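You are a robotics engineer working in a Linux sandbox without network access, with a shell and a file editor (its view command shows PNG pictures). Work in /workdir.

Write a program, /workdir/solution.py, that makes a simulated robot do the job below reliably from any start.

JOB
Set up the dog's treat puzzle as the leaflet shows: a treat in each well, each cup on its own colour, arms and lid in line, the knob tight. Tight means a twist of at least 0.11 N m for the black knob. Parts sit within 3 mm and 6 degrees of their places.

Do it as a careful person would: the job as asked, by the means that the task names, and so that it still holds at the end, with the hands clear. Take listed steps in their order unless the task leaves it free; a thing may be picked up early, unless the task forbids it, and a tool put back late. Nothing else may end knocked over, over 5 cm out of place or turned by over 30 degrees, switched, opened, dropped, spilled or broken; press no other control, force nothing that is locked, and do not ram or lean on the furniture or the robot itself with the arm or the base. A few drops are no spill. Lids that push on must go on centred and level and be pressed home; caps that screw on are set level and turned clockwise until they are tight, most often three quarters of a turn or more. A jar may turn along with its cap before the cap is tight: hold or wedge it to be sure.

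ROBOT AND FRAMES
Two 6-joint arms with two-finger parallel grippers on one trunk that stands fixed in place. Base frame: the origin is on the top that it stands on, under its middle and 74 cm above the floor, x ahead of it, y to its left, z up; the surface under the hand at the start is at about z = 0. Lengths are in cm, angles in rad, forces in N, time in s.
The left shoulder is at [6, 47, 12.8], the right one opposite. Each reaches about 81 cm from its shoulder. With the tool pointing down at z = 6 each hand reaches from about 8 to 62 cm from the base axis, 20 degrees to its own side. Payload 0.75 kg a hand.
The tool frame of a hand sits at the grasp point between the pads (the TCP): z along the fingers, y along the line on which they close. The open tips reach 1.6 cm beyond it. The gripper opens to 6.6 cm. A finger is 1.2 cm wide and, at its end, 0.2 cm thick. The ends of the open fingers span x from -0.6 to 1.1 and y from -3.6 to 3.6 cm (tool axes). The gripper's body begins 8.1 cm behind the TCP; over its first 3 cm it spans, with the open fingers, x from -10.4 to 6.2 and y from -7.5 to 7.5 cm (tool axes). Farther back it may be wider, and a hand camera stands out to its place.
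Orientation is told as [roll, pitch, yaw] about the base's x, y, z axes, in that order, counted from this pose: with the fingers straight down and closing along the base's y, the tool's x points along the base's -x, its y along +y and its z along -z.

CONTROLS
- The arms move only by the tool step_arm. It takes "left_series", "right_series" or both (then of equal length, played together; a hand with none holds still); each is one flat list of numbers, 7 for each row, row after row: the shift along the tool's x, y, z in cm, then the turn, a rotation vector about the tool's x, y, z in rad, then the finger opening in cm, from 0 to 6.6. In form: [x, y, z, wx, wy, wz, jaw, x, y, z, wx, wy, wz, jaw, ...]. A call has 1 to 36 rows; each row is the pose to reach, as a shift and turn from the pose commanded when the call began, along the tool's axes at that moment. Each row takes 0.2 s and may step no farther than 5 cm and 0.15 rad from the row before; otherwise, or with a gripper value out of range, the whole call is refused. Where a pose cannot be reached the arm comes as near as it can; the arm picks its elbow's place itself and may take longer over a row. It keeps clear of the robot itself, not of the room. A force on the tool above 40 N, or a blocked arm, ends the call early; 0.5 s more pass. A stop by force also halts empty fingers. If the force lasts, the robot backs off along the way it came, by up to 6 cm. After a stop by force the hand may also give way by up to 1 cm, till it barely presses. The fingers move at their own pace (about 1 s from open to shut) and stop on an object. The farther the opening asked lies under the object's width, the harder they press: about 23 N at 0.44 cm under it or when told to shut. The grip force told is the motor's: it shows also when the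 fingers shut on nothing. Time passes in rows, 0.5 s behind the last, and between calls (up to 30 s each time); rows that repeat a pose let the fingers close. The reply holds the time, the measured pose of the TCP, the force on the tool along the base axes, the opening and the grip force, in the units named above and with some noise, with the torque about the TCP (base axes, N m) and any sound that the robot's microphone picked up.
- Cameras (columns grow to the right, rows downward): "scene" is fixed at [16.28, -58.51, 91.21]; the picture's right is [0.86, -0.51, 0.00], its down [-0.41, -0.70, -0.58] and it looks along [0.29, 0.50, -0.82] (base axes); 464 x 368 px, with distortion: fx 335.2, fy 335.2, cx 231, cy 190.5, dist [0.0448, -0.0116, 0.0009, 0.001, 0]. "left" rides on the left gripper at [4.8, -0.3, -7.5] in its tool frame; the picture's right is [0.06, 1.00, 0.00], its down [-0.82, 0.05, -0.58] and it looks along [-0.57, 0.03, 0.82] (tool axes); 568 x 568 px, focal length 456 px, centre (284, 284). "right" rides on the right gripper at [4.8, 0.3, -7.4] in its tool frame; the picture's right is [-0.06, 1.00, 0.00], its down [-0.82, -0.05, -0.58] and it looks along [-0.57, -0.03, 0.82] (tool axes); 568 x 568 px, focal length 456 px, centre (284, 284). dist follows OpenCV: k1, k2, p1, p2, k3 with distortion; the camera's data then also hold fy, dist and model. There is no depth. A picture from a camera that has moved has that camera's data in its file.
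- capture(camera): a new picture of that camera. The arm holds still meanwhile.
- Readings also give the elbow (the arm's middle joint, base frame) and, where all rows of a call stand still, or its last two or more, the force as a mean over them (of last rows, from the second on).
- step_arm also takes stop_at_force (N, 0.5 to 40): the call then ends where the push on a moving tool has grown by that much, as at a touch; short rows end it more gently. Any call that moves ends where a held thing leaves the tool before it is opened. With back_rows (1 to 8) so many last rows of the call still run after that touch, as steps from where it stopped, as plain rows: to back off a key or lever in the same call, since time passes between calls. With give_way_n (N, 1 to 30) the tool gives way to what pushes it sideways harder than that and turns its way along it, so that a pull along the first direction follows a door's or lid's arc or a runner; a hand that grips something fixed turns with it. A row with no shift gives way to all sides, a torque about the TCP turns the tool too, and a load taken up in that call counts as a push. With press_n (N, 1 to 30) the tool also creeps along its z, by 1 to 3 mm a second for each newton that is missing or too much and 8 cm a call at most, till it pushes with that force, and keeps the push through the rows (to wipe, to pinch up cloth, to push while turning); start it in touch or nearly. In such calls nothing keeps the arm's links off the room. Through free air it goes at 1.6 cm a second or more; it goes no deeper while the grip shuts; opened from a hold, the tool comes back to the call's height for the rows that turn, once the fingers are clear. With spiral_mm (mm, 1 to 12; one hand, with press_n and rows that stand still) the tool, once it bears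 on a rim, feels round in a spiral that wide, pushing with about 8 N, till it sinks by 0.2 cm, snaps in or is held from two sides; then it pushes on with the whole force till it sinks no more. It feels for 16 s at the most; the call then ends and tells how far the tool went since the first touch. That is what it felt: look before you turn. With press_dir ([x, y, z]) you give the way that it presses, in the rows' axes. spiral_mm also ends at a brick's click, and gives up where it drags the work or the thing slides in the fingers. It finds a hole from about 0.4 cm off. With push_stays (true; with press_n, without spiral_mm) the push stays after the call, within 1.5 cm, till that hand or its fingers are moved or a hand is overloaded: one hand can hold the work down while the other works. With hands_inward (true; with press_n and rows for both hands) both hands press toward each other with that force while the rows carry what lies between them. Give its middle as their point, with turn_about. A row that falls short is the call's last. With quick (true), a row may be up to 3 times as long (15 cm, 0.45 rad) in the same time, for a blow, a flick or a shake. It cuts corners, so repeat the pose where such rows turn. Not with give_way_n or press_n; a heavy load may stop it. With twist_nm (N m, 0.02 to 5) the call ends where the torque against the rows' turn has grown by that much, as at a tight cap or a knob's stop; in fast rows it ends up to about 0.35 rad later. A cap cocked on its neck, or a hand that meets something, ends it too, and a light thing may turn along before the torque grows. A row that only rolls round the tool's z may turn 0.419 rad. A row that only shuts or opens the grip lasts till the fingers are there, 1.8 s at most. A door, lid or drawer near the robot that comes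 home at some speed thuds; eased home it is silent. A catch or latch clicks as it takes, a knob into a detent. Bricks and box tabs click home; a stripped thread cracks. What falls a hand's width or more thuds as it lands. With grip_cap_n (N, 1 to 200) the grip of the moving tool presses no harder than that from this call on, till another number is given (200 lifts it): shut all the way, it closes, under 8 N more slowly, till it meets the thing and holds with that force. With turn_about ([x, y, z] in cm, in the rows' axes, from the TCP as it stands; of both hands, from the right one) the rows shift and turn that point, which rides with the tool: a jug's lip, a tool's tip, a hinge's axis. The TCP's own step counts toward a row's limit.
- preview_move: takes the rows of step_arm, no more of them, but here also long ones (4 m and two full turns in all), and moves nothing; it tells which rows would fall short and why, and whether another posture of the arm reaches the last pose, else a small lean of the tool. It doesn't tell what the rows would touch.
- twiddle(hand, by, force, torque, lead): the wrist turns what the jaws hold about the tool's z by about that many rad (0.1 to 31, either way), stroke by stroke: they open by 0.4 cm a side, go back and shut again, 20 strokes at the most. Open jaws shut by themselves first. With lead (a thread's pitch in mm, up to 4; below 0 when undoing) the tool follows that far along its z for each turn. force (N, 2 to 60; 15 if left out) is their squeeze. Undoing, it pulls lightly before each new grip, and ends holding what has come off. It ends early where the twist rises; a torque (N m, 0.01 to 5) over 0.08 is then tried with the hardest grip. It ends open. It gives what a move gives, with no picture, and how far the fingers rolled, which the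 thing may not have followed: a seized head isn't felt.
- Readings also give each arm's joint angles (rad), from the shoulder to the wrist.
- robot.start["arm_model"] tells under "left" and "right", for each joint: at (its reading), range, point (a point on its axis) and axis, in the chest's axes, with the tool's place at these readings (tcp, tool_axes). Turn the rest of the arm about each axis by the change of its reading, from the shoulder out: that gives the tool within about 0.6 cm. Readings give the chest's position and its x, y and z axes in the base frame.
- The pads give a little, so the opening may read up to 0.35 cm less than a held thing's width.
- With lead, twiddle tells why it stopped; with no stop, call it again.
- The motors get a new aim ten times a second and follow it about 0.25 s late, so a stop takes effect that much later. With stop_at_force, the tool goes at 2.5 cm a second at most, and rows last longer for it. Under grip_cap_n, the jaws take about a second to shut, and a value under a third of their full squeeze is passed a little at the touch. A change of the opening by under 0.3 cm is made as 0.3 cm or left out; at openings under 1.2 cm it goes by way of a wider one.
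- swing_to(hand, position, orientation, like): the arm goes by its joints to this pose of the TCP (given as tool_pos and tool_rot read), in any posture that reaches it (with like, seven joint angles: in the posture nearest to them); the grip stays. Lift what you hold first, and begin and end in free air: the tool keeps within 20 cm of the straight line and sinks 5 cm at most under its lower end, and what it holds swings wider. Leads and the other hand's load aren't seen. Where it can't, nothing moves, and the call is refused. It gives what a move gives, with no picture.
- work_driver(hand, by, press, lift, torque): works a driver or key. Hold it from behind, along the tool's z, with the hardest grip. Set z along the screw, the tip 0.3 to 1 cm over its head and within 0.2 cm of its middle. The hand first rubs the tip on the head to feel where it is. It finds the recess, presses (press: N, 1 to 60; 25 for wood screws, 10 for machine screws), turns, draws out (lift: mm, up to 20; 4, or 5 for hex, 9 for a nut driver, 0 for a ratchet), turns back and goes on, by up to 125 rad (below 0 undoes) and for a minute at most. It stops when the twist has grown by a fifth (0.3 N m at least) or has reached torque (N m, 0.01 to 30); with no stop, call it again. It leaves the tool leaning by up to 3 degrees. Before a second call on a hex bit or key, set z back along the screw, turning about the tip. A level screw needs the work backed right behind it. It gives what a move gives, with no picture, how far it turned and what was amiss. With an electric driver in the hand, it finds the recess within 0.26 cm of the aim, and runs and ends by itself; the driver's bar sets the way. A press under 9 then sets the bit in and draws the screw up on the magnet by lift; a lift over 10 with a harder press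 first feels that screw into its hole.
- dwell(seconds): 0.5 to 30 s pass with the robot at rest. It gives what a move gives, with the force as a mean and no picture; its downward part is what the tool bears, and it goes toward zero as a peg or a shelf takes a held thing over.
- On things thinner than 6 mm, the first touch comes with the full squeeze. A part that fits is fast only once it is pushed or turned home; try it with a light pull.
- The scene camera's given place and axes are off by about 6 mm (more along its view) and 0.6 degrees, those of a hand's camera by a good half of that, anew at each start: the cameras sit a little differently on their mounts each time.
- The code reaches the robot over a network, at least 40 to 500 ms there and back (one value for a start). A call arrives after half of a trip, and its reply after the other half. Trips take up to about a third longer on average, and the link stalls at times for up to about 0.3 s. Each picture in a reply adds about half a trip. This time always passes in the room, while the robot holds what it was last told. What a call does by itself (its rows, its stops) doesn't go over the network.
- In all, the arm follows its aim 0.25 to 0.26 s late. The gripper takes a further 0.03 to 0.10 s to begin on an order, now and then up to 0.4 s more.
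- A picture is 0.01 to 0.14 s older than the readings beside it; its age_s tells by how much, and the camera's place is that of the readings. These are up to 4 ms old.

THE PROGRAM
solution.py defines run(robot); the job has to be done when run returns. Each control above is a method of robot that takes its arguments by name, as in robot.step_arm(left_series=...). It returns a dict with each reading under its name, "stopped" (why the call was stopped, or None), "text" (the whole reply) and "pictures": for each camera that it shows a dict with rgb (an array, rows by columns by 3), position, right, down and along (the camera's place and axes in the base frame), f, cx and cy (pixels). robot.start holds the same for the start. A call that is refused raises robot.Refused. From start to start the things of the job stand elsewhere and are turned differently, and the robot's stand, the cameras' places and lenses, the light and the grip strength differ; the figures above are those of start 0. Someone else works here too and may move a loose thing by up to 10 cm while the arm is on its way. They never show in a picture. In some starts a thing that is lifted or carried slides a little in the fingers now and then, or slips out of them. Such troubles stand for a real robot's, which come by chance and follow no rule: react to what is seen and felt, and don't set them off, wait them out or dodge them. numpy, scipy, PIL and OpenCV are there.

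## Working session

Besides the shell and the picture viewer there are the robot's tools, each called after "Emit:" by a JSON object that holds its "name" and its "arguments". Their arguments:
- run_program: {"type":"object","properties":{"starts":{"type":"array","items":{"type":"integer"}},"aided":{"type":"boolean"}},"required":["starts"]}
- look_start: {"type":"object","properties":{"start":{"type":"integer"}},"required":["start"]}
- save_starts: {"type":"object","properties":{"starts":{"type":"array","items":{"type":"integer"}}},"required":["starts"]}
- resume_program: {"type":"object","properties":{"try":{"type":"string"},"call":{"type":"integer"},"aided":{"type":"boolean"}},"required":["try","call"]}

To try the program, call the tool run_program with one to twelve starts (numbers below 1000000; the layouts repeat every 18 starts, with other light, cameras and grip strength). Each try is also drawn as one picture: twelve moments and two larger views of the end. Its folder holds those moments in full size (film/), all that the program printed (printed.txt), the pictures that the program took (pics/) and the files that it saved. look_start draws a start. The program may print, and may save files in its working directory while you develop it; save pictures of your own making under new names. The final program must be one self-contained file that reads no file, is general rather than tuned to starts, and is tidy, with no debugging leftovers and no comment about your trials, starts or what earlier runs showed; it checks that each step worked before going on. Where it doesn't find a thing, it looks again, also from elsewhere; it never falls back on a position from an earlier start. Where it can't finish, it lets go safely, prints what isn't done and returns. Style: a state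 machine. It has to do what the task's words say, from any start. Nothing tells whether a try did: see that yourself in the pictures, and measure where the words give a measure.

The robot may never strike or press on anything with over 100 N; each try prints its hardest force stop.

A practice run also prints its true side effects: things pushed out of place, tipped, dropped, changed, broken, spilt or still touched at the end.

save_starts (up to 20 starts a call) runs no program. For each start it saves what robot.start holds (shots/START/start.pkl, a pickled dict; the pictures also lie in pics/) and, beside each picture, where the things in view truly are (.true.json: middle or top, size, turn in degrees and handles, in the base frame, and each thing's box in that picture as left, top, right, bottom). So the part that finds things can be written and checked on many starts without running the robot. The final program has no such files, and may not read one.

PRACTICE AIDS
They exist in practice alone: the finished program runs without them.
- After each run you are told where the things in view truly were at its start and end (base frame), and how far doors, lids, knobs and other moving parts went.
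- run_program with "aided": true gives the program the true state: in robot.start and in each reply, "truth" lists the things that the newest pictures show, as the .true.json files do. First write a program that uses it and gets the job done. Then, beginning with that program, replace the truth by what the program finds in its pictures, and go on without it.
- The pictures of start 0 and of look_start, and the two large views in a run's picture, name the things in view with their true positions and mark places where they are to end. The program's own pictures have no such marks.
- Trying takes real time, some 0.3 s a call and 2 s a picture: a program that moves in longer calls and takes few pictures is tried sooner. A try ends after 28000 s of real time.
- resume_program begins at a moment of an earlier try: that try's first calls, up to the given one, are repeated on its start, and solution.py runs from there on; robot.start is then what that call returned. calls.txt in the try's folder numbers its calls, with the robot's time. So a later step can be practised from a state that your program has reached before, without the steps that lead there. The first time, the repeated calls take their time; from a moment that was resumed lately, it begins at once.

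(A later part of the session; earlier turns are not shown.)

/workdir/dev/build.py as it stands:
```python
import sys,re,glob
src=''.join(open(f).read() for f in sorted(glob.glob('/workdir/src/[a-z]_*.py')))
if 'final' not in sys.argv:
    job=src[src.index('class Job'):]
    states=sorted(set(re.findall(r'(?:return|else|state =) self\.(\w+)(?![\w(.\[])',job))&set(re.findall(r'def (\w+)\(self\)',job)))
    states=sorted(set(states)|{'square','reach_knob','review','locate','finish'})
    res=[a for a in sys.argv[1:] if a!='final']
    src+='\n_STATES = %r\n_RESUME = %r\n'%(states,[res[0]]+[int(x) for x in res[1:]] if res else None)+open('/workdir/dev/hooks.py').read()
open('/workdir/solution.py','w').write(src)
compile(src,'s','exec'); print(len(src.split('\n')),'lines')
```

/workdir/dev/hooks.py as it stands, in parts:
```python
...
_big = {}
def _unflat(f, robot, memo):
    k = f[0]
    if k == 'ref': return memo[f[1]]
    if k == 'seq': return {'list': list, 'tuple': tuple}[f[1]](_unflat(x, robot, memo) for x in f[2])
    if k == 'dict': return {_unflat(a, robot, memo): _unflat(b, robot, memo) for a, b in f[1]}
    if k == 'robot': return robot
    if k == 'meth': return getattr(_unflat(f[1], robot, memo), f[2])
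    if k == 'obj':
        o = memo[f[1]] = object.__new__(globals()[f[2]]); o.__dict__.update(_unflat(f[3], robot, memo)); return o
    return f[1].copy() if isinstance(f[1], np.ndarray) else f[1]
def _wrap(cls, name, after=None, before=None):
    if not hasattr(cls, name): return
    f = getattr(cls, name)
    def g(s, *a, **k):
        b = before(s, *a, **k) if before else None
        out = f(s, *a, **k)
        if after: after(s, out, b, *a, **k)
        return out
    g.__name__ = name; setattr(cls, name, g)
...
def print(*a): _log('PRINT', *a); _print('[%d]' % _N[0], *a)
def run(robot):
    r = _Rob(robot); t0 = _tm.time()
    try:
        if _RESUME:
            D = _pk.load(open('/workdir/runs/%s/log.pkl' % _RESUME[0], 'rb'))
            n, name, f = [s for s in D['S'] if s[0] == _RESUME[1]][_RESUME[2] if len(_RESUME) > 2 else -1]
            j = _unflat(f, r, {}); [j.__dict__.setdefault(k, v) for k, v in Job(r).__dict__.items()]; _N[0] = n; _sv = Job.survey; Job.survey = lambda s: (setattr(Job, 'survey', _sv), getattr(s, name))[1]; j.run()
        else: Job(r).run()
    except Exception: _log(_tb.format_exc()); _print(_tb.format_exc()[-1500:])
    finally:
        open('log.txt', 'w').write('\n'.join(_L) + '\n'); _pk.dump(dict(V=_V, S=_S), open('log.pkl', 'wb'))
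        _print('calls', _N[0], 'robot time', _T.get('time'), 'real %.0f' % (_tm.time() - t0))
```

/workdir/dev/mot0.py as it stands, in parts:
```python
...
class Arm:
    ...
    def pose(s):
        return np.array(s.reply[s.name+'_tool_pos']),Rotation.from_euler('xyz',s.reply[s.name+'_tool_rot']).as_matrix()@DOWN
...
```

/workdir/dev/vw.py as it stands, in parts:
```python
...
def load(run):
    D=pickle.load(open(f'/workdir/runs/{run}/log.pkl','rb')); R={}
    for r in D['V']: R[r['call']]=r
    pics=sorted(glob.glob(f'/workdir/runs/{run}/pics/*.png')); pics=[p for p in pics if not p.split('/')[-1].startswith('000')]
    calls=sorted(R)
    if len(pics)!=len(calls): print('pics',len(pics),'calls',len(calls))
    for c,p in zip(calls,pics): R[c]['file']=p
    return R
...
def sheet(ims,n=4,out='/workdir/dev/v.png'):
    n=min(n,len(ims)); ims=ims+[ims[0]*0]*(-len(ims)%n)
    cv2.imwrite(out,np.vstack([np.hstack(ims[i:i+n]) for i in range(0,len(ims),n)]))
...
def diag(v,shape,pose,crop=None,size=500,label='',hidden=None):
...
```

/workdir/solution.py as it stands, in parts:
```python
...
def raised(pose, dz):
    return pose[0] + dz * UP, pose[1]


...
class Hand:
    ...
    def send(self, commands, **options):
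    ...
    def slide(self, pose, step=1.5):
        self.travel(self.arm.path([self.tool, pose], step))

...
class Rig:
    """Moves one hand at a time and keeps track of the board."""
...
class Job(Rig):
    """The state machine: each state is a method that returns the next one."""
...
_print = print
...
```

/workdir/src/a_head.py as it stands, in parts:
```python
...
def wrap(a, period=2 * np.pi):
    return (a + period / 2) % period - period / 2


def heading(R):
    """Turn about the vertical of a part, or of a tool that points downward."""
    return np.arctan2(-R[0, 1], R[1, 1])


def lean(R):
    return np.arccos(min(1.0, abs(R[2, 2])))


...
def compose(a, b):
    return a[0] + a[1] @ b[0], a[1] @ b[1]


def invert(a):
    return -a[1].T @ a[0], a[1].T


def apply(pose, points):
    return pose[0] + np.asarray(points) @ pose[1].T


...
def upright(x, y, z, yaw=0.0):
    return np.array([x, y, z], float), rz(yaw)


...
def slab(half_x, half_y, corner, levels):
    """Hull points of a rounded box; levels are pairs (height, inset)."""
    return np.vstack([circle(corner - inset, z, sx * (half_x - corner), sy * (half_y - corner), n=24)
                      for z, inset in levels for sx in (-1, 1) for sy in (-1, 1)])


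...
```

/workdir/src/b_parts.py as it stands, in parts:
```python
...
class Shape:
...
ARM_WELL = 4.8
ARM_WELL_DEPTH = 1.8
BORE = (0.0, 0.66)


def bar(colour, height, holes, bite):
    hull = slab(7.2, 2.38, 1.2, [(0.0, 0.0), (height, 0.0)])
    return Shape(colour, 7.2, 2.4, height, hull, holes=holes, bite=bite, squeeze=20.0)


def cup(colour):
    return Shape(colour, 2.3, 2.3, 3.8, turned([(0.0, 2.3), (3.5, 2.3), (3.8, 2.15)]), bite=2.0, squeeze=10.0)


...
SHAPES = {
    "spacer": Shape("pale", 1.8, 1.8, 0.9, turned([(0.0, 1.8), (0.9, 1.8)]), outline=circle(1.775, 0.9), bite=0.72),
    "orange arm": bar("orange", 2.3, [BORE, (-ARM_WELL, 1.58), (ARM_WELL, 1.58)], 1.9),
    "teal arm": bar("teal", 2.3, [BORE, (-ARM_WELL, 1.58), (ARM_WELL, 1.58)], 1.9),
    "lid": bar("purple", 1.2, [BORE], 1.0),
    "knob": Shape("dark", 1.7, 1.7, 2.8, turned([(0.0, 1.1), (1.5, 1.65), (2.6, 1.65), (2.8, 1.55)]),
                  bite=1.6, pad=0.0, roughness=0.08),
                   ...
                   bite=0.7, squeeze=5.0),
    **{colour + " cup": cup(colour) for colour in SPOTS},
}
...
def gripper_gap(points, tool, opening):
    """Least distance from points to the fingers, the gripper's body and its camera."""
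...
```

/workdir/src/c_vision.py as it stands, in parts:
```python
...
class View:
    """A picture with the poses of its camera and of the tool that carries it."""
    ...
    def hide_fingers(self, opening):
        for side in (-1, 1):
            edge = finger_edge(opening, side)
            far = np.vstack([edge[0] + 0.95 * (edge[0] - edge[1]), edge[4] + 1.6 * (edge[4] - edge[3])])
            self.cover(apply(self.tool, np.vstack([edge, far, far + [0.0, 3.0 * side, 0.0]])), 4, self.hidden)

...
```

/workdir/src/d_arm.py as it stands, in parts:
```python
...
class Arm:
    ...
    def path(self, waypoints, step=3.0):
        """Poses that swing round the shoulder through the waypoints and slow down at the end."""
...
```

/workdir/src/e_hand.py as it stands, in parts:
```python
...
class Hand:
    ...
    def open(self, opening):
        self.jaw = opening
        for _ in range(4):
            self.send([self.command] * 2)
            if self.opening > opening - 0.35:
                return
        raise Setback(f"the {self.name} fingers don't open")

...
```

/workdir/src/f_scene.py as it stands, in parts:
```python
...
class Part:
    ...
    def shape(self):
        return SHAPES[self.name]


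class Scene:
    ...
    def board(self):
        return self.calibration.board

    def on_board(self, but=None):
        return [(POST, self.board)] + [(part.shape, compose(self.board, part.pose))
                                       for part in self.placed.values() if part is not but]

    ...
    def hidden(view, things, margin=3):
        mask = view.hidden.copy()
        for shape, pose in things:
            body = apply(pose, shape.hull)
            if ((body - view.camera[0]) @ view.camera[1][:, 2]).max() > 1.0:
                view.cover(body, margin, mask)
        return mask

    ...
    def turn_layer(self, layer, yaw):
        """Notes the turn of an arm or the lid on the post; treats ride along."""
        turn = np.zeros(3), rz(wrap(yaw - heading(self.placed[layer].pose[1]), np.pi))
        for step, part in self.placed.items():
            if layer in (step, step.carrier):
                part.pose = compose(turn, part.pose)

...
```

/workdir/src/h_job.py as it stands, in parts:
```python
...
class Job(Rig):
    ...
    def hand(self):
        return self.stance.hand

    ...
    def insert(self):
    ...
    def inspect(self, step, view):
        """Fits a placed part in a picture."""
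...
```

View /workdir/dev/v.png

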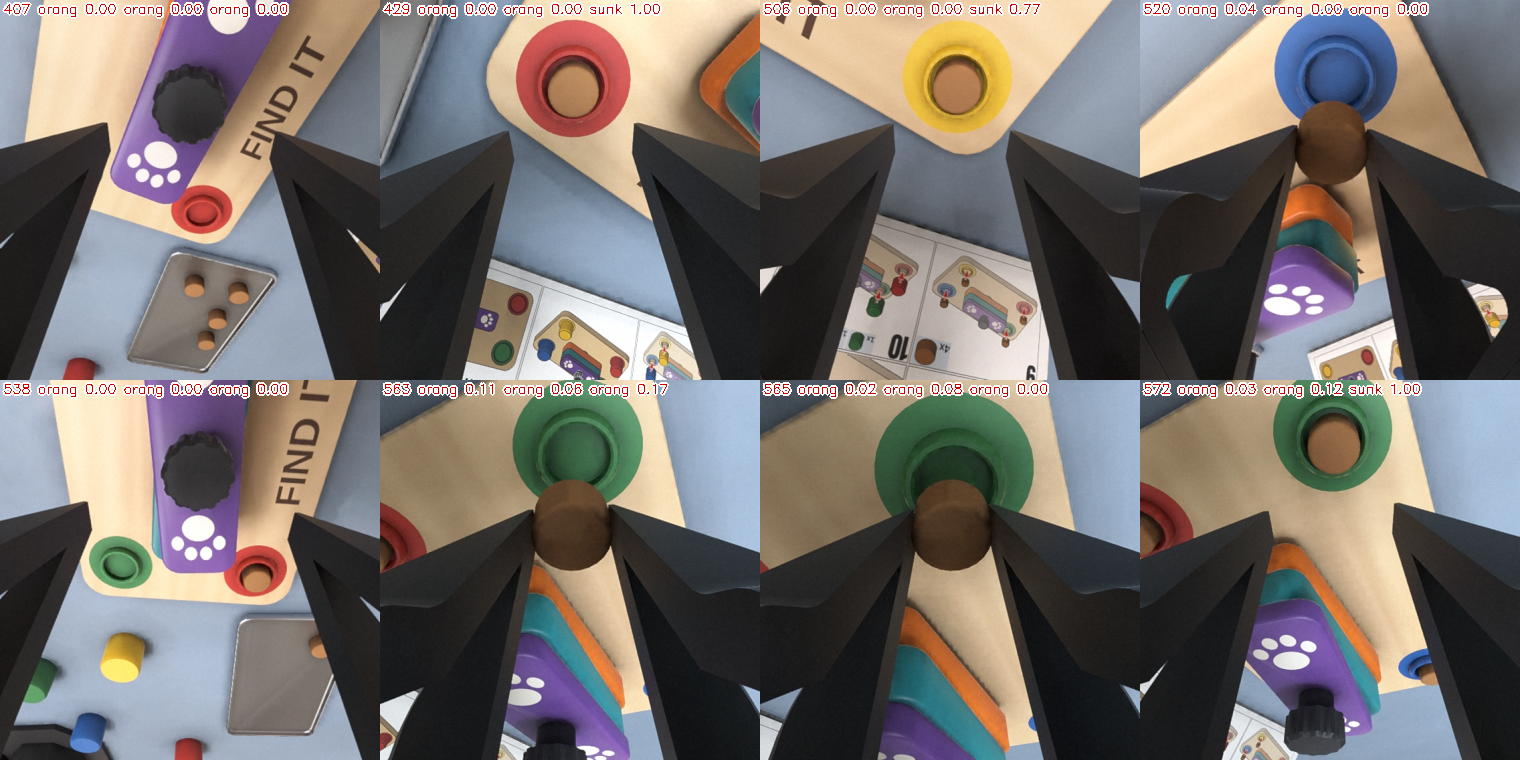

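```bash
cd /workdir && python3 -c "
import cv2,glob,numpy as np
fs=['runs/017_start6/film/%s.png'%n for n in ('07_644s','08_798s','09_983s','10_1153s')]
ims=[cv2.imread(f) for f in fs]; print([i.shape for i in ims])
cv2.imwrite('dev/v.png',np.vstack([np.hstack(ims[:2]),np.hstack(ims[2:])]))"
```

```text
[(400, 640, 3), (400, 640, 3), (400, 640, 3), (400, 640, 3)]
```

View /workdir/dev/v.png

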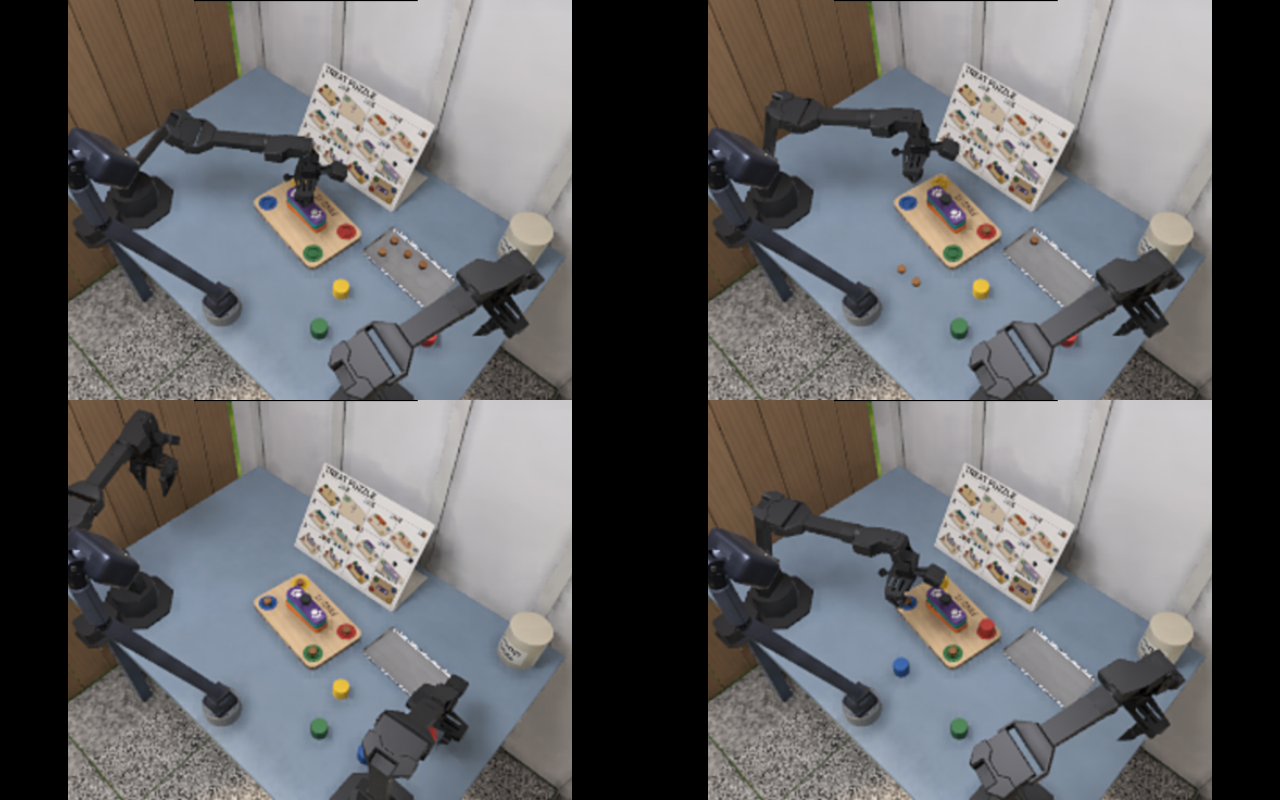

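```bash
cd /workdir && cat > dev/snap.py <<'E'
import pickle,sys,glob
src=''.join(open(f).read() for f in sorted(glob.glob('/workdir/src/[a-z]_*.py')))
exec(src)
np.set_printoptions(precision=2,suppress=True,linewidth=200)
h=open('/workdir/dev/hooks.py').read(); exec(h[h.index('def _unflat'):h.index('def _wrap')])
class Rob: Refused=Exception
_D={}
def snaps(run):
    if run not in _D: _D[run]=pickle.load(open(f'/workdir/runs/{run}/log.pkl','rb'))['S']
    return _D[run]
def job(run,call,idx=-1):
    n,name,f=[s for s in snaps(run) if s[0]==call][idx]
    j=_unflat(f,Rob(),{}); j.at=name; return j
E
python3 - <<'E'
import sys; sys.path.insert(0,'/workdir/dev')
from snap import *
for c in (426,503,524,569):
    j=job('017_start6',c); t=j.hand.tool; B=j.scene.board
    print(c,j.at,t[0],'lean',np.degrees(lean(t[1])).round(1))
    for nm,z in (('lid',7.8),('knob',9.1),('teal arm',5.5)):
        p=apply(invert(t),apply(compose(B,upright(0,0,z)),SHAPES[nm].hull)); p=p[np.argsort(np.hypot(p[:,0],p[:,1]))]
        print('   ',nm,p[0],p[np.argmin(p[:,2])],'gap',gripper_gap(apply(compose(B,upright(0,0,z)),SHAPES[nm].top),t,3.7).round(2))
E
```

```text
426 release [41.55 -8.58  4.68] lean 0.3
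    lid [ 0.21  6.15 -4.34] [-5.88 19.07 -4.4 ] gap 1.39
    knob [-2.5  10.98 -7.06] [-2.75 14.15 -7.28] gap 3.4
    teal arm [ 0.21  6.15 -3.14] [-5.88 19.08 -3.2 ] gap 1.84
503 release [45.59 14.04  4.67] lean 0.3
    lid [ 6.14 -2.04 -3.1 ] [ 6.1  -2.35 -4.3 ] gap 2.2
    knob [ 9.83 -6.2  -5.88] [ 9.72 -7.22 -7.18] gap 3.06
    teal arm [ 6.13 -2.04 -0.8 ] [ 6.09 -2.35 -3.1 ] gap 3.4
524 release [33.22 15.96  4.87] lean 6.7
    lid [-6.47 -0.86 -2.19] [-6.61 -0.85 -3.38] gap 3.99
    knob [-11.13  -4.28  -4.47] [-11.28  -4.91  -5.76] gap 2.32
    teal arm [-6.2  -0.86  0.09] [-6.47 -0.86 -2.19] gap 4.28
569 release [29.2  -6.58  4.69] lean 6.9
    lid [-6.06 -2.35 -2.41] [-6.1  -2.95 -3.61] gap 3.56
    knob [-11.85  -1.59  -4.52] [-12.09  -2.    -5.81] gap 2.28
    teal arm [-5.78 -2.36 -0.12] [-5.95 -2.96 -2.42] gap 3.84
```

```bash
cd /workdir && python3 dev/build.py 017_start6 563 && cat >> solution.py <<'E'

class _Rob(_Rob):
    def __getattr__(s, n):
        g = super().__getattr__(n)
        def f(**k):
            out = g(**k)
            if n == 'step_arm':
                t = {x['name']: x for x in s.r.capture(camera='scene')['truth']}
                _print(_N[0], out['time'], out['right_tool_pos'], out['right_opening'], out['right_contact_force'], [(m[:4], t[m]['yaw'], t[m]['centre']) for m in t if 'lid' in m or 'teal' in m or 'orange' in m], [l for l in out['text'].split('\n') if 'sound' in l or 'hear' in l])
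            return out
        return f
def _stop(j):
    for _ in range(4):
        j.robot.dwell(seconds=20); j.hand.send([j.hand.command])
Job.next_step = _stop
E
```

```text
1887 lines
```

Emit:
{"name": "resume_program", "arguments": {"try": "017_start6", "call": 563, "aided": true}}

```text
start 6: the program ran to its end; ended at 926 s after 0 calls; force stops 0; side effects: dp treat5 is still touched; picture: runs/018_start6/film.png
truly, at the start (base frame, cm): puzzle board middle [36.6, 3.8, 5.2], turned 80.0 degrees; red puzzle cup middle [30.5, -45.0, 1.9], turned 157.0 degrees; yellow puzzle cup middle [25.5, -19.9, 1.9], turned -167.0 degrees; blue puzzle cup middle [16.2, -36.5, 1.9], turned -93.0 degrees; green puzzle cup middle [13.0, -23.3, 1.9], turned -173.0 degrees; white spacer middle [26.6, 43.4, 0.5], turned 173.0 degrees; orange puzzle arm middle [47.8, 33.5, 1.2], turned -92.0 degrees; teal puzzle arm middle [31.0, 29.1, 1.2], turned -37.0 degrees; round dog treat middle [43.0, -20.6, 1.2], turned -96.0 degrees; round dog treat middle [42.2, -25.8, 1.2], turned -96.0 degrees; round dog treat middle [41.8, -30.9, 1.2], turned -96.0 degrees; round dog treat middle [41.0, -36.4, 1.2], turned -96.0 degrees; round dog treat middle [48.6, -20.7, 1.2], turned -96.0 degrees; round dog treat middle [47.5, -26.4, 1.2], turned -96.0 degrees; round dog treat middle [47.5, -31.7, 1.2], turned -96.0 degrees; round dog treat middle [46.9, -37.3, 1.2], turned -96.0 degrees
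truly, at the end (base frame, cm): puzzle board middle [36.6, 3.8, 5.2], turned 80.0 degrees; red puzzle cup middle [30.5, -45.0, 1.9], turned 157.0 degrees; yellow puzzle cup middle [25.5, -19.9, 1.9], turned -167.0 degrees; blue puzzle cup middle [16.2, -36.5, 1.9], turned -93.0 degrees; green puzzle cup middle [13.0, -23.3, 1.9], turned -173.0 degrees; orange puzzle arm middle [36.5, 3.7, 4.4], turned -98.0 degrees; teal puzzle arm middle [36.5, 3.8, 6.7], turned -102.0 degrees; purple puzzle lid middle [36.5, 3.8, 8.4], turned -99.0 degrees; round dog treat middle [32.3, 16.1, 3.1], turned -22.0 degrees; round dog treat middle [28.7, -6.7, 8.3], turned -66.0 degrees; round dog treat middle [44.6, 14.0, 3.1], turned 40.0 degrees; round dog treat middle [40.7, -8.6, 3.1], turned -113.0 degrees; black knob middle [36.6, 3.8, 10.5], turned -25.0 degrees; steel treat tray middle [44.8, -28.7, 0.5], turned -96.0 degrees; leaflet middle [66.4, 7.7, 13.3], turned -90.0 degrees
Traceback (most recent call last):
  File "solution.py", line 1881, in run
    j = _unflat(f, r, {}); [j.__dict__.setdefault(k, v) for k, v in Job(r).__dict__.items()]; _N[0] = n; _sv = Job.survey; Job.survey = lambda s: (setattr(Job, 'survey', _sv), getattr(s, name))[1]; j.run()
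                                                                    ~~~^^^
  File "solution.py", line 1267, in __init__
    super().__init__(robot)
    ~~~~~~~~~~~~~~~~^^^^^^^
  File "solution.py", line 1187, in __init__
    self.hands = [Hand(robot, i, name, self.calibration) for i, name in enumerate(("left", "right"))]
                  ~~~~^^^^^^^^^^^^^^^^^^^^^^^^^^^^^^^^^^
  File "solution.py", line 732, in __init__
    self.mount = compose(invert(self.reading), self.camera_of(robot.start["pictures"][name]))
                                                              ~~~~~~~~~~~~~~~~~~~~~~~^^^^^^
KeyError: 'left'

calls 0 robot time None real 0
```

```bash
cd /workdir && python3 - <<'E'
for f in ('dev/hooks.py','solution.py'):
    s=open(f).read()
    s=s.replace("[j.__dict__.setdefault(k, v) for k, v in Job(r).__dict__.items()]; ","[j.__dict__.setdefault(k, v) for k, v in _defaults(r).items()]; ")
    s=s.replace("def run(robot):\n    r = _Rob(robot)","def _defaults(r):\n    ri = Rig.__init__; Rig.__init__ = lambda s, r: None\n    try: return Job(r).__dict__\n    finally: Rig.__init__ = ri\ndef run(robot):\n    r = _Rob(robot)")
    open(f,'w').write(s)
E
grep -n "_defaults" solution.py
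```

```text
1875:def _defaults(r):
1885:            j = _unflat(f, r, {}); [j.__dict__.setdefault(k, v) for k, v in _defaults(r).items()]; _N[0] = n; _sv = Job.survey; Job.survey = lambda s: (setattr(Job, 'survey', _sv), getattr(s, name))[1]; j.run()
```

Emit:
{"name": "resume_program", "arguments": {"try": "017_start6", "call": 563, "aided": true}}

```text
start 6: the program ran to its end; ended at 1030 s after 28 calls; force stops 0; side effects: none; picture: runs/019_start6/film.png
truly, at the start (base frame, cm): puzzle board middle [36.6, 3.8, 5.2], turned 80.0 degrees; red puzzle cup middle [30.5, -45.0, 1.9], turned 157.0 degrees; yellow puzzle cup middle [25.5, -19.9, 1.9], turned -167.0 degrees; blue puzzle cup middle [16.2, -36.5, 1.9], turned -93.0 degrees; green puzzle cup middle [13.0, -23.3, 1.9], turned -173.0 degrees; white spacer middle [26.6, 43.4, 0.5], turned 173.0 degrees; orange puzzle arm middle [47.8, 33.5, 1.2], turned -92.0 degrees; teal puzzle arm middle [31.0, 29.1, 1.2], turned -37.0 degrees; round dog treat middle [43.0, -20.6, 1.2], turned -96.0 degrees; round dog treat middle [42.2, -25.8, 1.2], turned -96.0 degrees; round dog treat middle [41.8, -30.9, 1.2], turned -96.0 degrees; round dog treat middle [41.0, -36.4, 1.2], turned -96.0 degrees; round dog treat middle [48.6, -20.7, 1.2], turned -96.0 degrees; round dog treat middle [47.5, -26.4, 1.2], turned -96.0 degrees; round dog treat middle [47.5, -31.7, 1.2], turned -96.0 degrees; round dog treat middle [46.9, -37.3, 1.2], turned -96.0 degrees
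truly, at the end (base frame, cm): puzzle board middle [36.6, 3.8, 5.2], turned 80.0 degrees; red puzzle cup middle [30.5, -45.0, 1.9], turned 157.0 degrees; yellow puzzle cup middle [25.5, -19.9, 1.9], turned -167.0 degrees; blue puzzle cup middle [16.2, -36.5, 1.9], turned -93.0 degrees; green puzzle cup middle [13.0, -23.3, 1.9], turned -173.0 degrees; orange puzzle arm middle [36.6, 3.7, 4.4], turned -97.0 degrees; teal puzzle arm middle [36.6, 3.7, 6.7], turned -101.0 degrees; purple puzzle lid middle [36.6, 3.8, 8.4], turned -102.0 degrees; round dog treat middle [32.3, 16.1, 3.1], turned -22.0 degrees; round dog treat middle [28.5, -6.5, 3.1], turned -66.0 degrees; round dog treat middle [40.7, -8.6, 3.1], turned -113.0 degrees; black knob middle [36.6, 3.8, 10.5], turned -25.0 degrees; steel treat tray middle [44.8, -28.7, 0.5], turned -96.0 degrees; leaflet middle [66.4, 7.7, 13.3], turned -90.0 degrees
564 928.1 [29.18, -7.02, 6.62] 2.23 [-1.3, -0.4, 0.9] [('oran', -98.0, [36.5, 3.7, 4.4]), ('teal', -102.0, [36.5, 3.8, 6.7]), ('purp', -99.0, [36.5, 3.8, 8.4])] []
566 930.2 [29.1, -7.03, 5.75] 2.23 [0.5, -0.6, 1.2] [('oran', -98.0, [36.5, 3.7, 4.4]), ('teal', -102.0, [36.5, 3.8, 6.7]), ('purp', -99.0, [36.5, 3.8, 8.4])] []
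567 932.0 [28.94, -7.16, 5.5] 2.23 [-0.4, 0.2, -0.1] [('oran', -98.0, [36.5, 3.7, 4.4]), ('teal', -102.0, [36.5, 3.8, 6.7]), ('purp', -99.0, [36.5, 3.8, 8.4])] []
568 933.5 [29.05, -7.14, 5.73] 2.23 [1.2, 0.0, -2.7] [('oran', -98.0, [36.5, 3.7, 4.4]), ('teal', -102.0, [36.5, 3.8, 6.7]), ('purp', -99.0, [36.5, 3.8, 8.4])] []
569 935.3 [29.03, -7.02, 4.69] 2.23 [0.7, 0.3, 1.0] [('oran', -98.0, [36.5, 3.7, 4.4]), ('teal', -102.0, [36.5, 3.8, 6.7]), ('purp', -99.0, [36.5, 3.8, 8.4])] []
570 937.2 [29.36, -7.15, 4.69] 3.7 [0.8, -2.1, 4.1] [('oran', -98.0, [36.5, 3.7, 4.4]), ('teal', -102.0, [36.5, 3.8, 6.7]), ('purp', -99.0, [36.5, 3.8, 8.4])] []
571 939.7 [29.16, -7.16, 11.42] 3.74 [-0.3, 0.6, -1.6] [('oran', -97.0, [36.6, 3.7, 4.4]), ('teal', -101.0, [36.6, 3.7, 6.7]), ('purp', -102.0, [36.6, 3.8, 8.4])] []
574 962.5 [29.19, -6.94, 11.98] 3.74 [0.3, 0.5, -0.3] [('oran', -97.0, [36.6, 3.7, 4.4]), ('teal', -101.0, [36.6, 3.7, 6.7]), ('purp', -102.0, [36.6, 3.8, 8.4])] []
576 984.8 [29.15, -6.9, 12.19] 3.74 [0.3, 2.1, 0.4] [('oran', -97.0, [36.6, 3.7, 4.4]), ('teal', -101.0, [36.6, 3.7, 6.7]), ('purp', -102.0, [36.6, 3.8, 8.4])] []
578 1007.0 [29.1, -6.91, 12.26] 3.74 [1.1, 0.5, -0.1] [('oran', -97.0, [36.6, 3.7, 4.4]), ('teal', -101.0, [36.6, 3.7, 6.7]), ('purp', -102.0, [36.6, 3.8, 8.4])] []
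580 1029.2 [29.05, -6.88, 12.32] 3.74 [0.1, -0.5, -0.1] [('oran', -97.0, [36.6, 3.7, 4.4]), ('teal', -101.0, [36.6, 3.7, 6.7]), ('purp', -102.0, [36.6, 3.8, 8.4])] []
calls 580 robot time 1029.2 real 83
```

```bash
cd /workdir && cat >> solution.py <<'E'
def _rel(j):
    h = j.hand
    h.open(3.7); h.load = None
    for i in range(14):
        h.send([raised(h.command, 0.5)])
    for i in range(6):
        h.send([raised(h.command, -1.0)])
    for i in range(3):
        h.send([raised(h.command, 1.0), raised(h.command, 2.0)])
Job.release = _rel
E
```

```text
(no output)
```

Emit:
{"name": "resume_program", "arguments": {"try": "017_start6", "call": 563, "aided": true}}

```text
start 6: the program ran to its end; ended at 970 s after 57 calls; force stops 0; side effects: none; picture: runs/020_start6/film.png
truly, at the start (base frame, cm): puzzle board middle [36.6, 3.8, 5.2], turned 80.0 degrees; red puzzle cup middle [30.5, -45.0, 1.9], turned 157.0 degrees; yellow puzzle cup middle [25.5, -19.9, 1.9], turned -167.0 degrees; blue puzzle cup middle [16.2, -36.5, 1.9], turned -93.0 degrees; green puzzle cup middle [13.0, -23.3, 1.9], turned -173.0 degrees; white spacer middle [26.6, 43.4, 0.5], turned 173.0 degrees; orange puzzle arm middle [47.8, 33.5, 1.2], turned -92.0 degrees; teal puzzle arm middle [31.0, 29.1, 1.2], turned -37.0 degrees; round dog treat middle [43.0, -20.6, 1.2], turned -96.0 degrees; round dog treat middle [42.2, -25.8, 1.2], turned -96.0 degrees; round dog treat middle [41.8, -30.9, 1.2], turned -96.0 degrees; round dog treat middle [41.0, -36.4, 1.2], turned -96.0 degrees; round dog treat middle [48.6, -20.7, 1.2], turned -96.0 degrees; round dog treat middle [47.5, -26.4, 1.2], turned -96.0 degrees; round dog treat middle [47.5, -31.7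, 1.2], turned -96.0 degrees; round dog treat middle [46.9, -37.3, 1.2], turned -96.0 degrees
truly, at the end (base frame, cm): puzzle board middle [36.6, 3.8, 5.2], turned 80.0 degrees; red puzzle cup middle [30.5, -45.0, 1.9], turned 157.0 degrees; yellow puzzle cup middle [25.5, -19.9, 1.9], turned -167.0 degrees; blue puzzle cup middle [16.2, -36.5, 1.9], turned -93.0 degrees; green puzzle cup middle [13.0, -23.3, 1.9], turned -173.0 degrees; orange puzzle arm middle [36.5, 3.7, 4.4], turned -98.0 degrees; teal puzzle arm middle [36.5, 3.8, 6.7], turned -102.0 degrees; purple puzzle lid middle [36.5, 3.8, 8.4], turned -99.0 degrees; round dog treat middle [32.3, 16.1, 3.1], turned -22.0 degrees; round dog treat middle [28.5, -6.5, 3.1], turned -66.0 degrees; round dog treat middle [40.7, -8.6, 3.1], turned -113.0 degrees; black knob middle [36.6, 3.8, 10.5], turned -25.0 degrees; steel treat tray middle [44.8, -28.7, 0.5], turned -96.0 degrees; leaflet middle [66.4, 7.7, 13.3], turned -90.0 degrees
5, 3.8, 8.4])] []
578 948.8 [28.52, -7.39, 7.62] 3.74 [-0.2, 0.3, -2.2] [('oran', -98.0, [36.5, 3.7, 4.4]), ('teal', -102.0, [36.5, 3.8, 6.7]), ('purp', -99.0, [36.5, 3.8, 8.4])] []
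579 950.2 [28.57, -7.3, 8.16] 3.74 [-0.2, 0.6, -0.8] [('oran', -98.0, [36.5, 3.7, 4.4]), ('teal', -102.0, [36.5, 3.8, 6.7]), ('purp', -99.0, [36.5, 3.8, 8.4])] []
580 951.6 [28.56, -7.36, 8.6] 3.74 [0.6, 0.5, -1.9] [('oran', -98.0, [36.5, 3.7, 4.4]), ('teal', -102.0, [36.5, 3.8, 6.7]), ('purp', -99.0, [36.5, 3.8, 8.4])] []
581 953.1 [28.58, -7.35, 9.13] 3.74 [-1.0, -0.4, -2.0] [('oran', -98.0, [36.5, 3.7, 4.4]), ('teal', -102.0, [36.5, 3.8, 6.7]), ('purp', -99.0, [36.5, 3.8, 8.4])] []
582 954.6 [28.59, -7.31, 9.63] 3.74 [-0.2, 0.3, -1.8] [('oran', -98.0, [36.5, 3.7, 4.4]), ('teal', -102.0, [36.5, 3.8, 6.7]), ('purp', -99.0, [36.5, 3.8, 8.4])] []
583 956.0 [28.6, -7.3, 10.13] 3.74 [0.1, -0.2, -2.6] [('oran', -98.0, [36.5, 3.7, 4.4]), ('teal', -102.0, [36.5, 3.8, 6.7]), ('purp', -99.0, [36.5, 3.8, 8.4])] []
584 957.4 [28.74, -7.03, 9.99] 3.74 [1.3, 2.9, -0.1] [('oran', -98.0, [36.5, 3.7, 4.4]), ('teal', -102.0, [36.5, 3.8, 6.7]), ('purp', -99.0, [36.5, 3.8, 8.4])] []
585 958.9 [28.74, -7.02, 9.46] 3.74 [0.9, 1.2, 1.1] [('oran', -98.0, [36.5, 3.7, 4.4]), ('teal', -102.0, [36.5, 3.8, 6.7]), ('purp', -99.0, [36.5, 3.8, 8.4])] []
586 960.3 [28.73, -6.98, 8.71] 3.74 [0.5, -0.4, 0.6] [('oran', -98.0, [36.5, 3.7, 4.4]), ('teal', -102.0, [36.5, 3.8, 6.7]), ('purp', -99.0, [36.5, 3.8, 8.4])] []
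587 961.8 [28.76, -6.96, 7.72] 3.74 [0.3, 0.8, 0.8] [('oran', -98.0, [36.5, 3.7, 4.4]), ('teal', -102.0, [36.5, 3.8, 6.7]), ('purp', -99.0, [36.5, 3.8, 8.4])] []
588 963.2 [28.75, -6.94, 6.72] 3.74 [-0.9, 0.1, 0.6] [('oran', -98.0, [36.5, 3.7, 4.4]), ('teal', -102.0, [36.5, 3.8, 6.7]), ('purp', -99.0, [36.5, 3.8, 8.4])] []
589 964.7 [28.76, -6.94, 5.68] 3.74 [0.4, 0.4, 2.1] [('oran', -98.0, [36.5, 3.7, 4.4]), ('teal', -102.0, [36.5, 3.8, 6.7]), ('purp', -99.0, [36.5, 3.8, 8.4])] []
590 966.4 [28.55, -7.35, 6.13] 3.74 [0.8, 0.8, -1.7] [('oran', -98.0, [36.5, 3.7, 4.4]), ('teal', -102.0, [36.5, 3.8, 6.7]), ('purp', -99.0, [36.5, 3.8, 8.4])] []
591 968.0 [28.59, -7.33, 8.16] 3.74 [-0.2, 1.3, -2.3] [('oran', -98.0, [36.5, 3.7, 4.4]), ('teal', -102.0, [36.5, 3.8, 6.7]), ('purp', -99.0, [36.5, 3.8, 8.4])] []
592 969.6 [28.63, -7.3, 10.16] 3.74 [-0.2, 0.4, -1.6] [('oran', -98.0, [36.5, 3.7, 4.4]), ('teal', -102.0, [36.5, 3.8, 6.7]), ('purp', -99.0, [36.5, 3.8, 8.4])] []
calls 592 robot time 969.6 real 58
```

```bash
cd /workdir && python3 - <<'E'
s=open('solution.py').read()
s=s[:s.index("class _Rob(_Rob)")]+'''
class _Rob(_Rob):
    def __getattr__(s, n):
        g = super().__getattr__(n)
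        def f(**k):
            out = g(**k)
            if n == 'step_arm' and _N[0] > 568:
                t = {x['name']: x for x in s.r.capture(camera='scene')['truth']}
                _print(_N[0], out['right_tool_pos'], out['right_contact_force'], [int(t[m]['yaw']) for m in t if 'lid' in m or 'teal' in m or 'orange' in m])
            return out
        return f
def _rel(j):
    h = j.hand
    h.open(3.7); h.load = None; low = h.tool
    for i in range(3): h.send([raised(h.command, 1.0), raised(h.command, 2.0)])
    for i in range(4): h.send([raised(h.command, 0.8)])
    for i in range(3):
        h.slide(raised(low, 1.5 - 0.7 * i)); h.slide(raised(low, 7))
Job.release = _rel
'''
open('solution.py','w').write(s)
E
```

```text
(no output)
```

Emit:
{"name": "resume_program", "arguments": {"try": "017_start6", "call": 563, "aided": true}}

```text
start 6: the program ran to its end; ended at 960 s after 33 calls; force stops 0; side effects: none; picture: runs/021_start6/film.png
truly, at the start (base frame, cm): puzzle board middle [36.6, 3.8, 5.2], turned 80.0 degrees; red puzzle cup middle [30.5, -45.0, 1.9], turned 157.0 degrees; yellow puzzle cup middle [25.5, -19.9, 1.9], turned -167.0 degrees; blue puzzle cup middle [16.2, -36.5, 1.9], turned -93.0 degrees; green puzzle cup middle [13.0, -23.3, 1.9], turned -173.0 degrees; white spacer middle [26.6, 43.4, 0.5], turned 173.0 degrees; orange puzzle arm middle [47.8, 33.5, 1.2], turned -92.0 degrees; teal puzzle arm middle [31.0, 29.1, 1.2], turned -37.0 degrees; round dog treat middle [43.0, -20.6, 1.2], turned -96.0 degrees; round dog treat middle [42.2, -25.8, 1.2], turned -96.0 degrees; round dog treat middle [41.8, -30.9, 1.2], turned -96.0 degrees; round dog treat middle [41.0, -36.4, 1.2], turned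 -96.0 degrees; round dog treat middle [48.6, -20.7, 1.2], turned -96.0 degrees; round dog treat middle [47.5, -26.4, 1.2], turned -96.0 degrees; round dog treat middle [47.5, -31.7, 1.2], turned -96.0 degrees; round dog treat middle [46.9, -37.3, 1.2], turned -96.0 degrees
truly, at the end (base frame, cm): puzzle board middle [36.6, 3.8, 5.2], turned 80.0 degrees; red puzzle cup middle [30.5, -45.0, 1.9], turned 157.0 degrees; yellow puzzle cup middle [25.5, -19.9, 1.9], turned -167.0 degrees; blue puzzle cup middle [16.2, -36.5, 1.9], turned -93.0 degrees; green puzzle cup middle [13.0, -23.3, 1.9], turned -173.0 degrees; orange puzzle arm middle [36.5, 3.7, 4.4], turned -98.0 degrees; teal puzzle arm middle [36.5, 3.8, 6.7], turned -102.0 degrees; purple puzzle lid middle [36.5, 3.8, 8.4], turned -99.0 degrees; round dog treat middle [32.3, 16.1, 3.1], turned -22.0 degrees; round dog treat middle [28.5, -6.5, 3.1], turned -66.0 degrees; round dog treat middle [40.7, -8.6, 3.1], turned -113.0 degrees; black knob middle [36.6, 3.8, 10.5], turned -25.0 degrees; steel treat tray middle [44.8, -28.7, 0.5], turned -96.0 degrees; leaflet middle [66.4, 7.7, 13.3], turned -90.0 degrees
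569 [28.67, -6.7, 4.7] [-1.7, 0.1, 5.0] [-98, -102, -99]
570 [28.45, -7.32, 5.05] [0.1, 1.3, -2.1] [-98, -102, -99]
571 [28.5, -7.33, 7.13] [1.6, 0.7, -1.6] [-98, -102, -99]
572 [28.58, -7.21, 9.06] [-0.1, 0.8, -2.5] [-98, -102, -99]
573 [28.6, -7.22, 9.8] [0.0, 1.2, -1.3] [-98, -102, -99]
574 [28.62, -7.26, 10.67] [0.1, 0.8, -2.4] [-98, -102, -99]
575 [28.65, -7.19, 11.46] [0.8, 1.1, -1.5] [-98, -102, -99]
576 [28.67, -7.15, 12.3] [-0.6, -0.3, -1.2] [-98, -102, -99]
577 [28.79, -6.63, 6.28] [-0.4, 1.3, 0.3] [-98, -102, -99]
578 [28.69, -6.82, 11.72] [0.4, 0.8, -2.0] [-98, -102, -99]
579 [28.74, -6.65, 5.58] [1.2, 0.2, 1.8] [-98, -102, -99]
580 [28.63, -6.76, 11.59] [0.9, 1.0, -0.9] [-98, -102, -99]
581 [28.55, -6.68, 4.7] [-0.2, -0.9, 3.6] [-98, -102, -99]
582 [28.71, -6.73, 11.77] [0.2, -0.6, -1.8] [-98, -102, -99]
calls 582 robot time 959.3 real 51
```

```bash
cd /workdir && python3 - <<'E'
s=open('src/b_parts.py').read()
s=s.replace('''BORE = (0.0, 0.66)


def bar(colour, height, holes, bite):
    hull = slab(7.2, 2.38, 1.2, [(0.0, 0.0), (height, 0.0)])
    return Shape(colour, 7.2, 2.4, height, hull, holes=holes, bite=bite, squeeze=20.0)
''','''BORE = (0.0, 0.65)


def arm_shape(colour):
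    hull = slab(7.27, 2.365, 1.05, [(0.0, 0.0), (2.3, 0.0)])
    return Shape(colour, 7.25, 2.4, 2.3, hull, holes=[BORE, (-ARM_WELL, 1.58), (ARM_WELL, 1.58)], bite=1.9, squeeze=20.0)
''')
s=s.replace("def cup(colour):","def cup_shape(colour):").replace('" cup": cup(colour)','" cup": cup_shape(colour)')
s=s.replace('''    "orange arm": bar("orange", 2.3, [BORE, (-ARM_WELL, 1.58), (ARM_WELL, 1.58)], 1.9),
    "teal arm": bar("teal", 2.3, [BORE, (-ARM_WELL, 1.58), (ARM_WELL, 1.58)], 1.9),
    "lid": bar("purple", 1.2, [BORE], 1.0),
''','''    "orange arm": arm_shape("orange"),
    "teal arm": arm_shape("teal"),
    "lid": Shape("purple", 7.25, 2.4, 1.2, slab(7.24, 2.335, 1.1, [(0.0, 0.0), (1.1, 0.0), (1.2, 0.09)]),
                 holes=[BORE], squeeze=20.0),
''')
open('src/b_parts.py','w').write(s)
E
cat > dev/lay3.py <<'E'
import sys; sys.path.insert(0,'/workdir/dev')
import vw, snap
from snap import *
run=sys.argv[1]; R=vw.load(run); ims=[]
for c in map(int,sys.argv[2:]):
    r=R[c]; cs=[s[0] for s in snaps(run) if s[0]>=c]; j=job(run,min(cs),0)
    pic=dict(r['pic'],rgb=cv2.imread(r['file'])[...,::-1].copy())
    v=View(pic,r['gains'],r['reading'],r['tool'],r['camera']); v.hide_fingers(r['opening']); v.rgb=pic['rgb']
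    for f in r['fits']:
        if f[0]=='board': v.camera=f[4]
    v.camera=r['fits'][-1][4]
    out=[]
    for step,part in reversed(j.scene.placed.items()):
        if not part.shape.is_round:
            fit=j.inspect(step,v); y=heading(fit.pose[1])-heading(j.scene.board[1])
            out.append('%s seen %.2f match %.2f yaw %.1f +-%.1f'%(step.name[:4],fit.seen,fit.match,np.degrees(wrap(y,np.pi)),np.degrees(max(fit.information[5,5],1)**-.5)))
            if fit.match>.6: j.scene.turn_layer(step,y)
            if step.name=='orange arm':
                ab=[(o,t) for o,t in j.scene.on_board(but=part) if t[0][2]>5]
                ims.append(vw.diag(v,part.shape,compose(j.scene.board,upright(0,0,3.2,np.radians(2.5))),size=380,label=str(c),hidden=j.scene.hidden(v,ab)))
    print(c,' | '.join(out))
vw.sheet(ims)
E
python3 dev/vw.py 017_start6 | awk '$1>690' | cut -c1-120 | head -30; python3 dev/lay3.py 017_start6 422 429 520 527 563 572 602 610
```

```text
697 left [16.15  0.69 10.  ] [('blue cup', np.float64(1.0))]
699 left [16.27  1.01  6.3 ] [('blue cup', np.float64(1.0))]
705 left [16.01  1.09  5.16] [('blue cup', np.float64(0.9))]
708 left [33.11 15.98 11.41] [('teal arm', np.float64(0.25)), ('teal arm', np.float64(0.05)), ('orange arm', np.float64(
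710 left [33.22 15.96  8.11] [('orange arm', np.float64(0.0)), ('orange arm', np.float64(0.25)), ('orange arm', np.float
716 left [33.09 15.86 13.18] [('orange arm', np.float64(0.1)), ('orange arm', np.float64(0.0)), ('blue cup', np.float64(
720 right [ 14.   -22.95   9.94] [('green cup', np.float64(0.88))]
722 right [ 13.77 -23.06   6.61] [('green cup', np.float64(0.9))]
728 right [ 13.9  -23.37   5.83] [('green cup', np.float64(0.93))]
731 right [29.44 -6.36 12.06] [('orange arm', np.float64(0.0)), ('orange arm', np.float64(0.15)), ('orange arm', np.floa
733 right [29.37 -6.48  8.48] [('orange arm', np.float64(0.0)), ('orange arm', np.float64(0.1)), ('orange arm', np.float
739 right [29.33 -6.63 13.38] [('orange arm', np.float64(0.11)), ('orange arm', np.float64(0.12)), ('green cup', np.floa
743 left [35.7   6.49 21.62] [('green cup', np.float64(0.0)), ('yellow cup', np.float64(1.0)), ('red cup', np.float64(1.
745 left [31.58  8.26 26.29] [('orange arm', np.float64(0.08)), ('blue cup', np.float64(1.0)), ('green cup', np.float64(
747 left [33.07  1.79 19.07] [('orange arm', np.float64(0.23)), ('orange arm', np.float64(0.1)), ('blue cup', np.float64
751 left [37.15  3.42 15.53] [('board', np.float64(1.0))]
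759 left [37.16  3.68 17.99] [('orange arm', np.float64(0.0)), ('orange arm', np.float64(0.16)), ('orange arm', np.float
762 left [33.2  15.87 11.98] [('blue cup', np.float64(0.52))]
765 left [31.08 18.59 23.31] []
767 left [28.25 15.94 17.  ] []
770 left [33.94 18.68 26.54] []
773 left [27.69 57.5  27.96] []
775 left [29.89 46.97 27.98] []
777 left [27.77 36.58 28.1 ] []
779 left [20.98 28.26 27.97] []
781 left [11.38 23.62 28.1 ] []
784 right [ 30.12 -47.14  27.88] []
786 right [ 27.65 -36.59  28.08] []
788 right [ 20.88 -28.07  27.99] []
790 right [ 11.41 -23.59  28.11] []
422 lid seen 0.00 match 0.00 yaw -2.2 +-57.3 | teal seen 0.04 match 1.00 yaw -2.7 +-0.1 | oran seen 0.10 match 1.00 yaw 1.7 +-0.1
429 lid seen 0.02 match 1.00 yaw -1.5 +-0.2 | teal seen 0.05 match 1.00 yaw -2.7 +-0.1 | oran seen 0.10 match 1.00 yaw 2.1 +-0.1
520 lid seen 0.30 match 0.75 yaw 3.3 +-0.1 | teal seen 0.12 match 0.53 yaw -5.5 +-0.2 | oran seen 0.09 match 0.48 yaw 0.3 +-0.2
527 lid seen 0.31 match 0.76 yaw 3.8 +-0.1 | teal seen 0.14 match 0.60 yaw -4.6 +-0.2 | oran seen 0.13 match 0.75 yaw 1.1 +-0.2
563 lid seen 0.31 match 0.96 yaw 0.5 +-0.1 | teal seen 0.20 match 1.00 yaw -1.7 +-0.1 | oran seen 0.22 match 1.00 yaw 2.4 +-0.1
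572 lid seen 0.48 match 1.00 yaw -7.8 +-0.1 | teal seen 0.24 match 1.00 yaw -0.1 +-0.1 | oran seen 0.23 match 1.00 yaw 2.9 +-0.1
602 lid seen 0.32 match 0.93 yaw 0.3 +-0.1 | teal seen 0.19 match 0.11 yaw 2.9 +-1.4 | oran seen 0.13 match 0.53 yaw 5.5 +-0.4
610 lid seen 0.38 match 1.00 yaw 0.3 +-0.1 | teal seen 0.20 match 0.40 yaw 2.1 +-0.2 | oran seen 0.15 match 1.00 yaw 5.1 +-0.2
```

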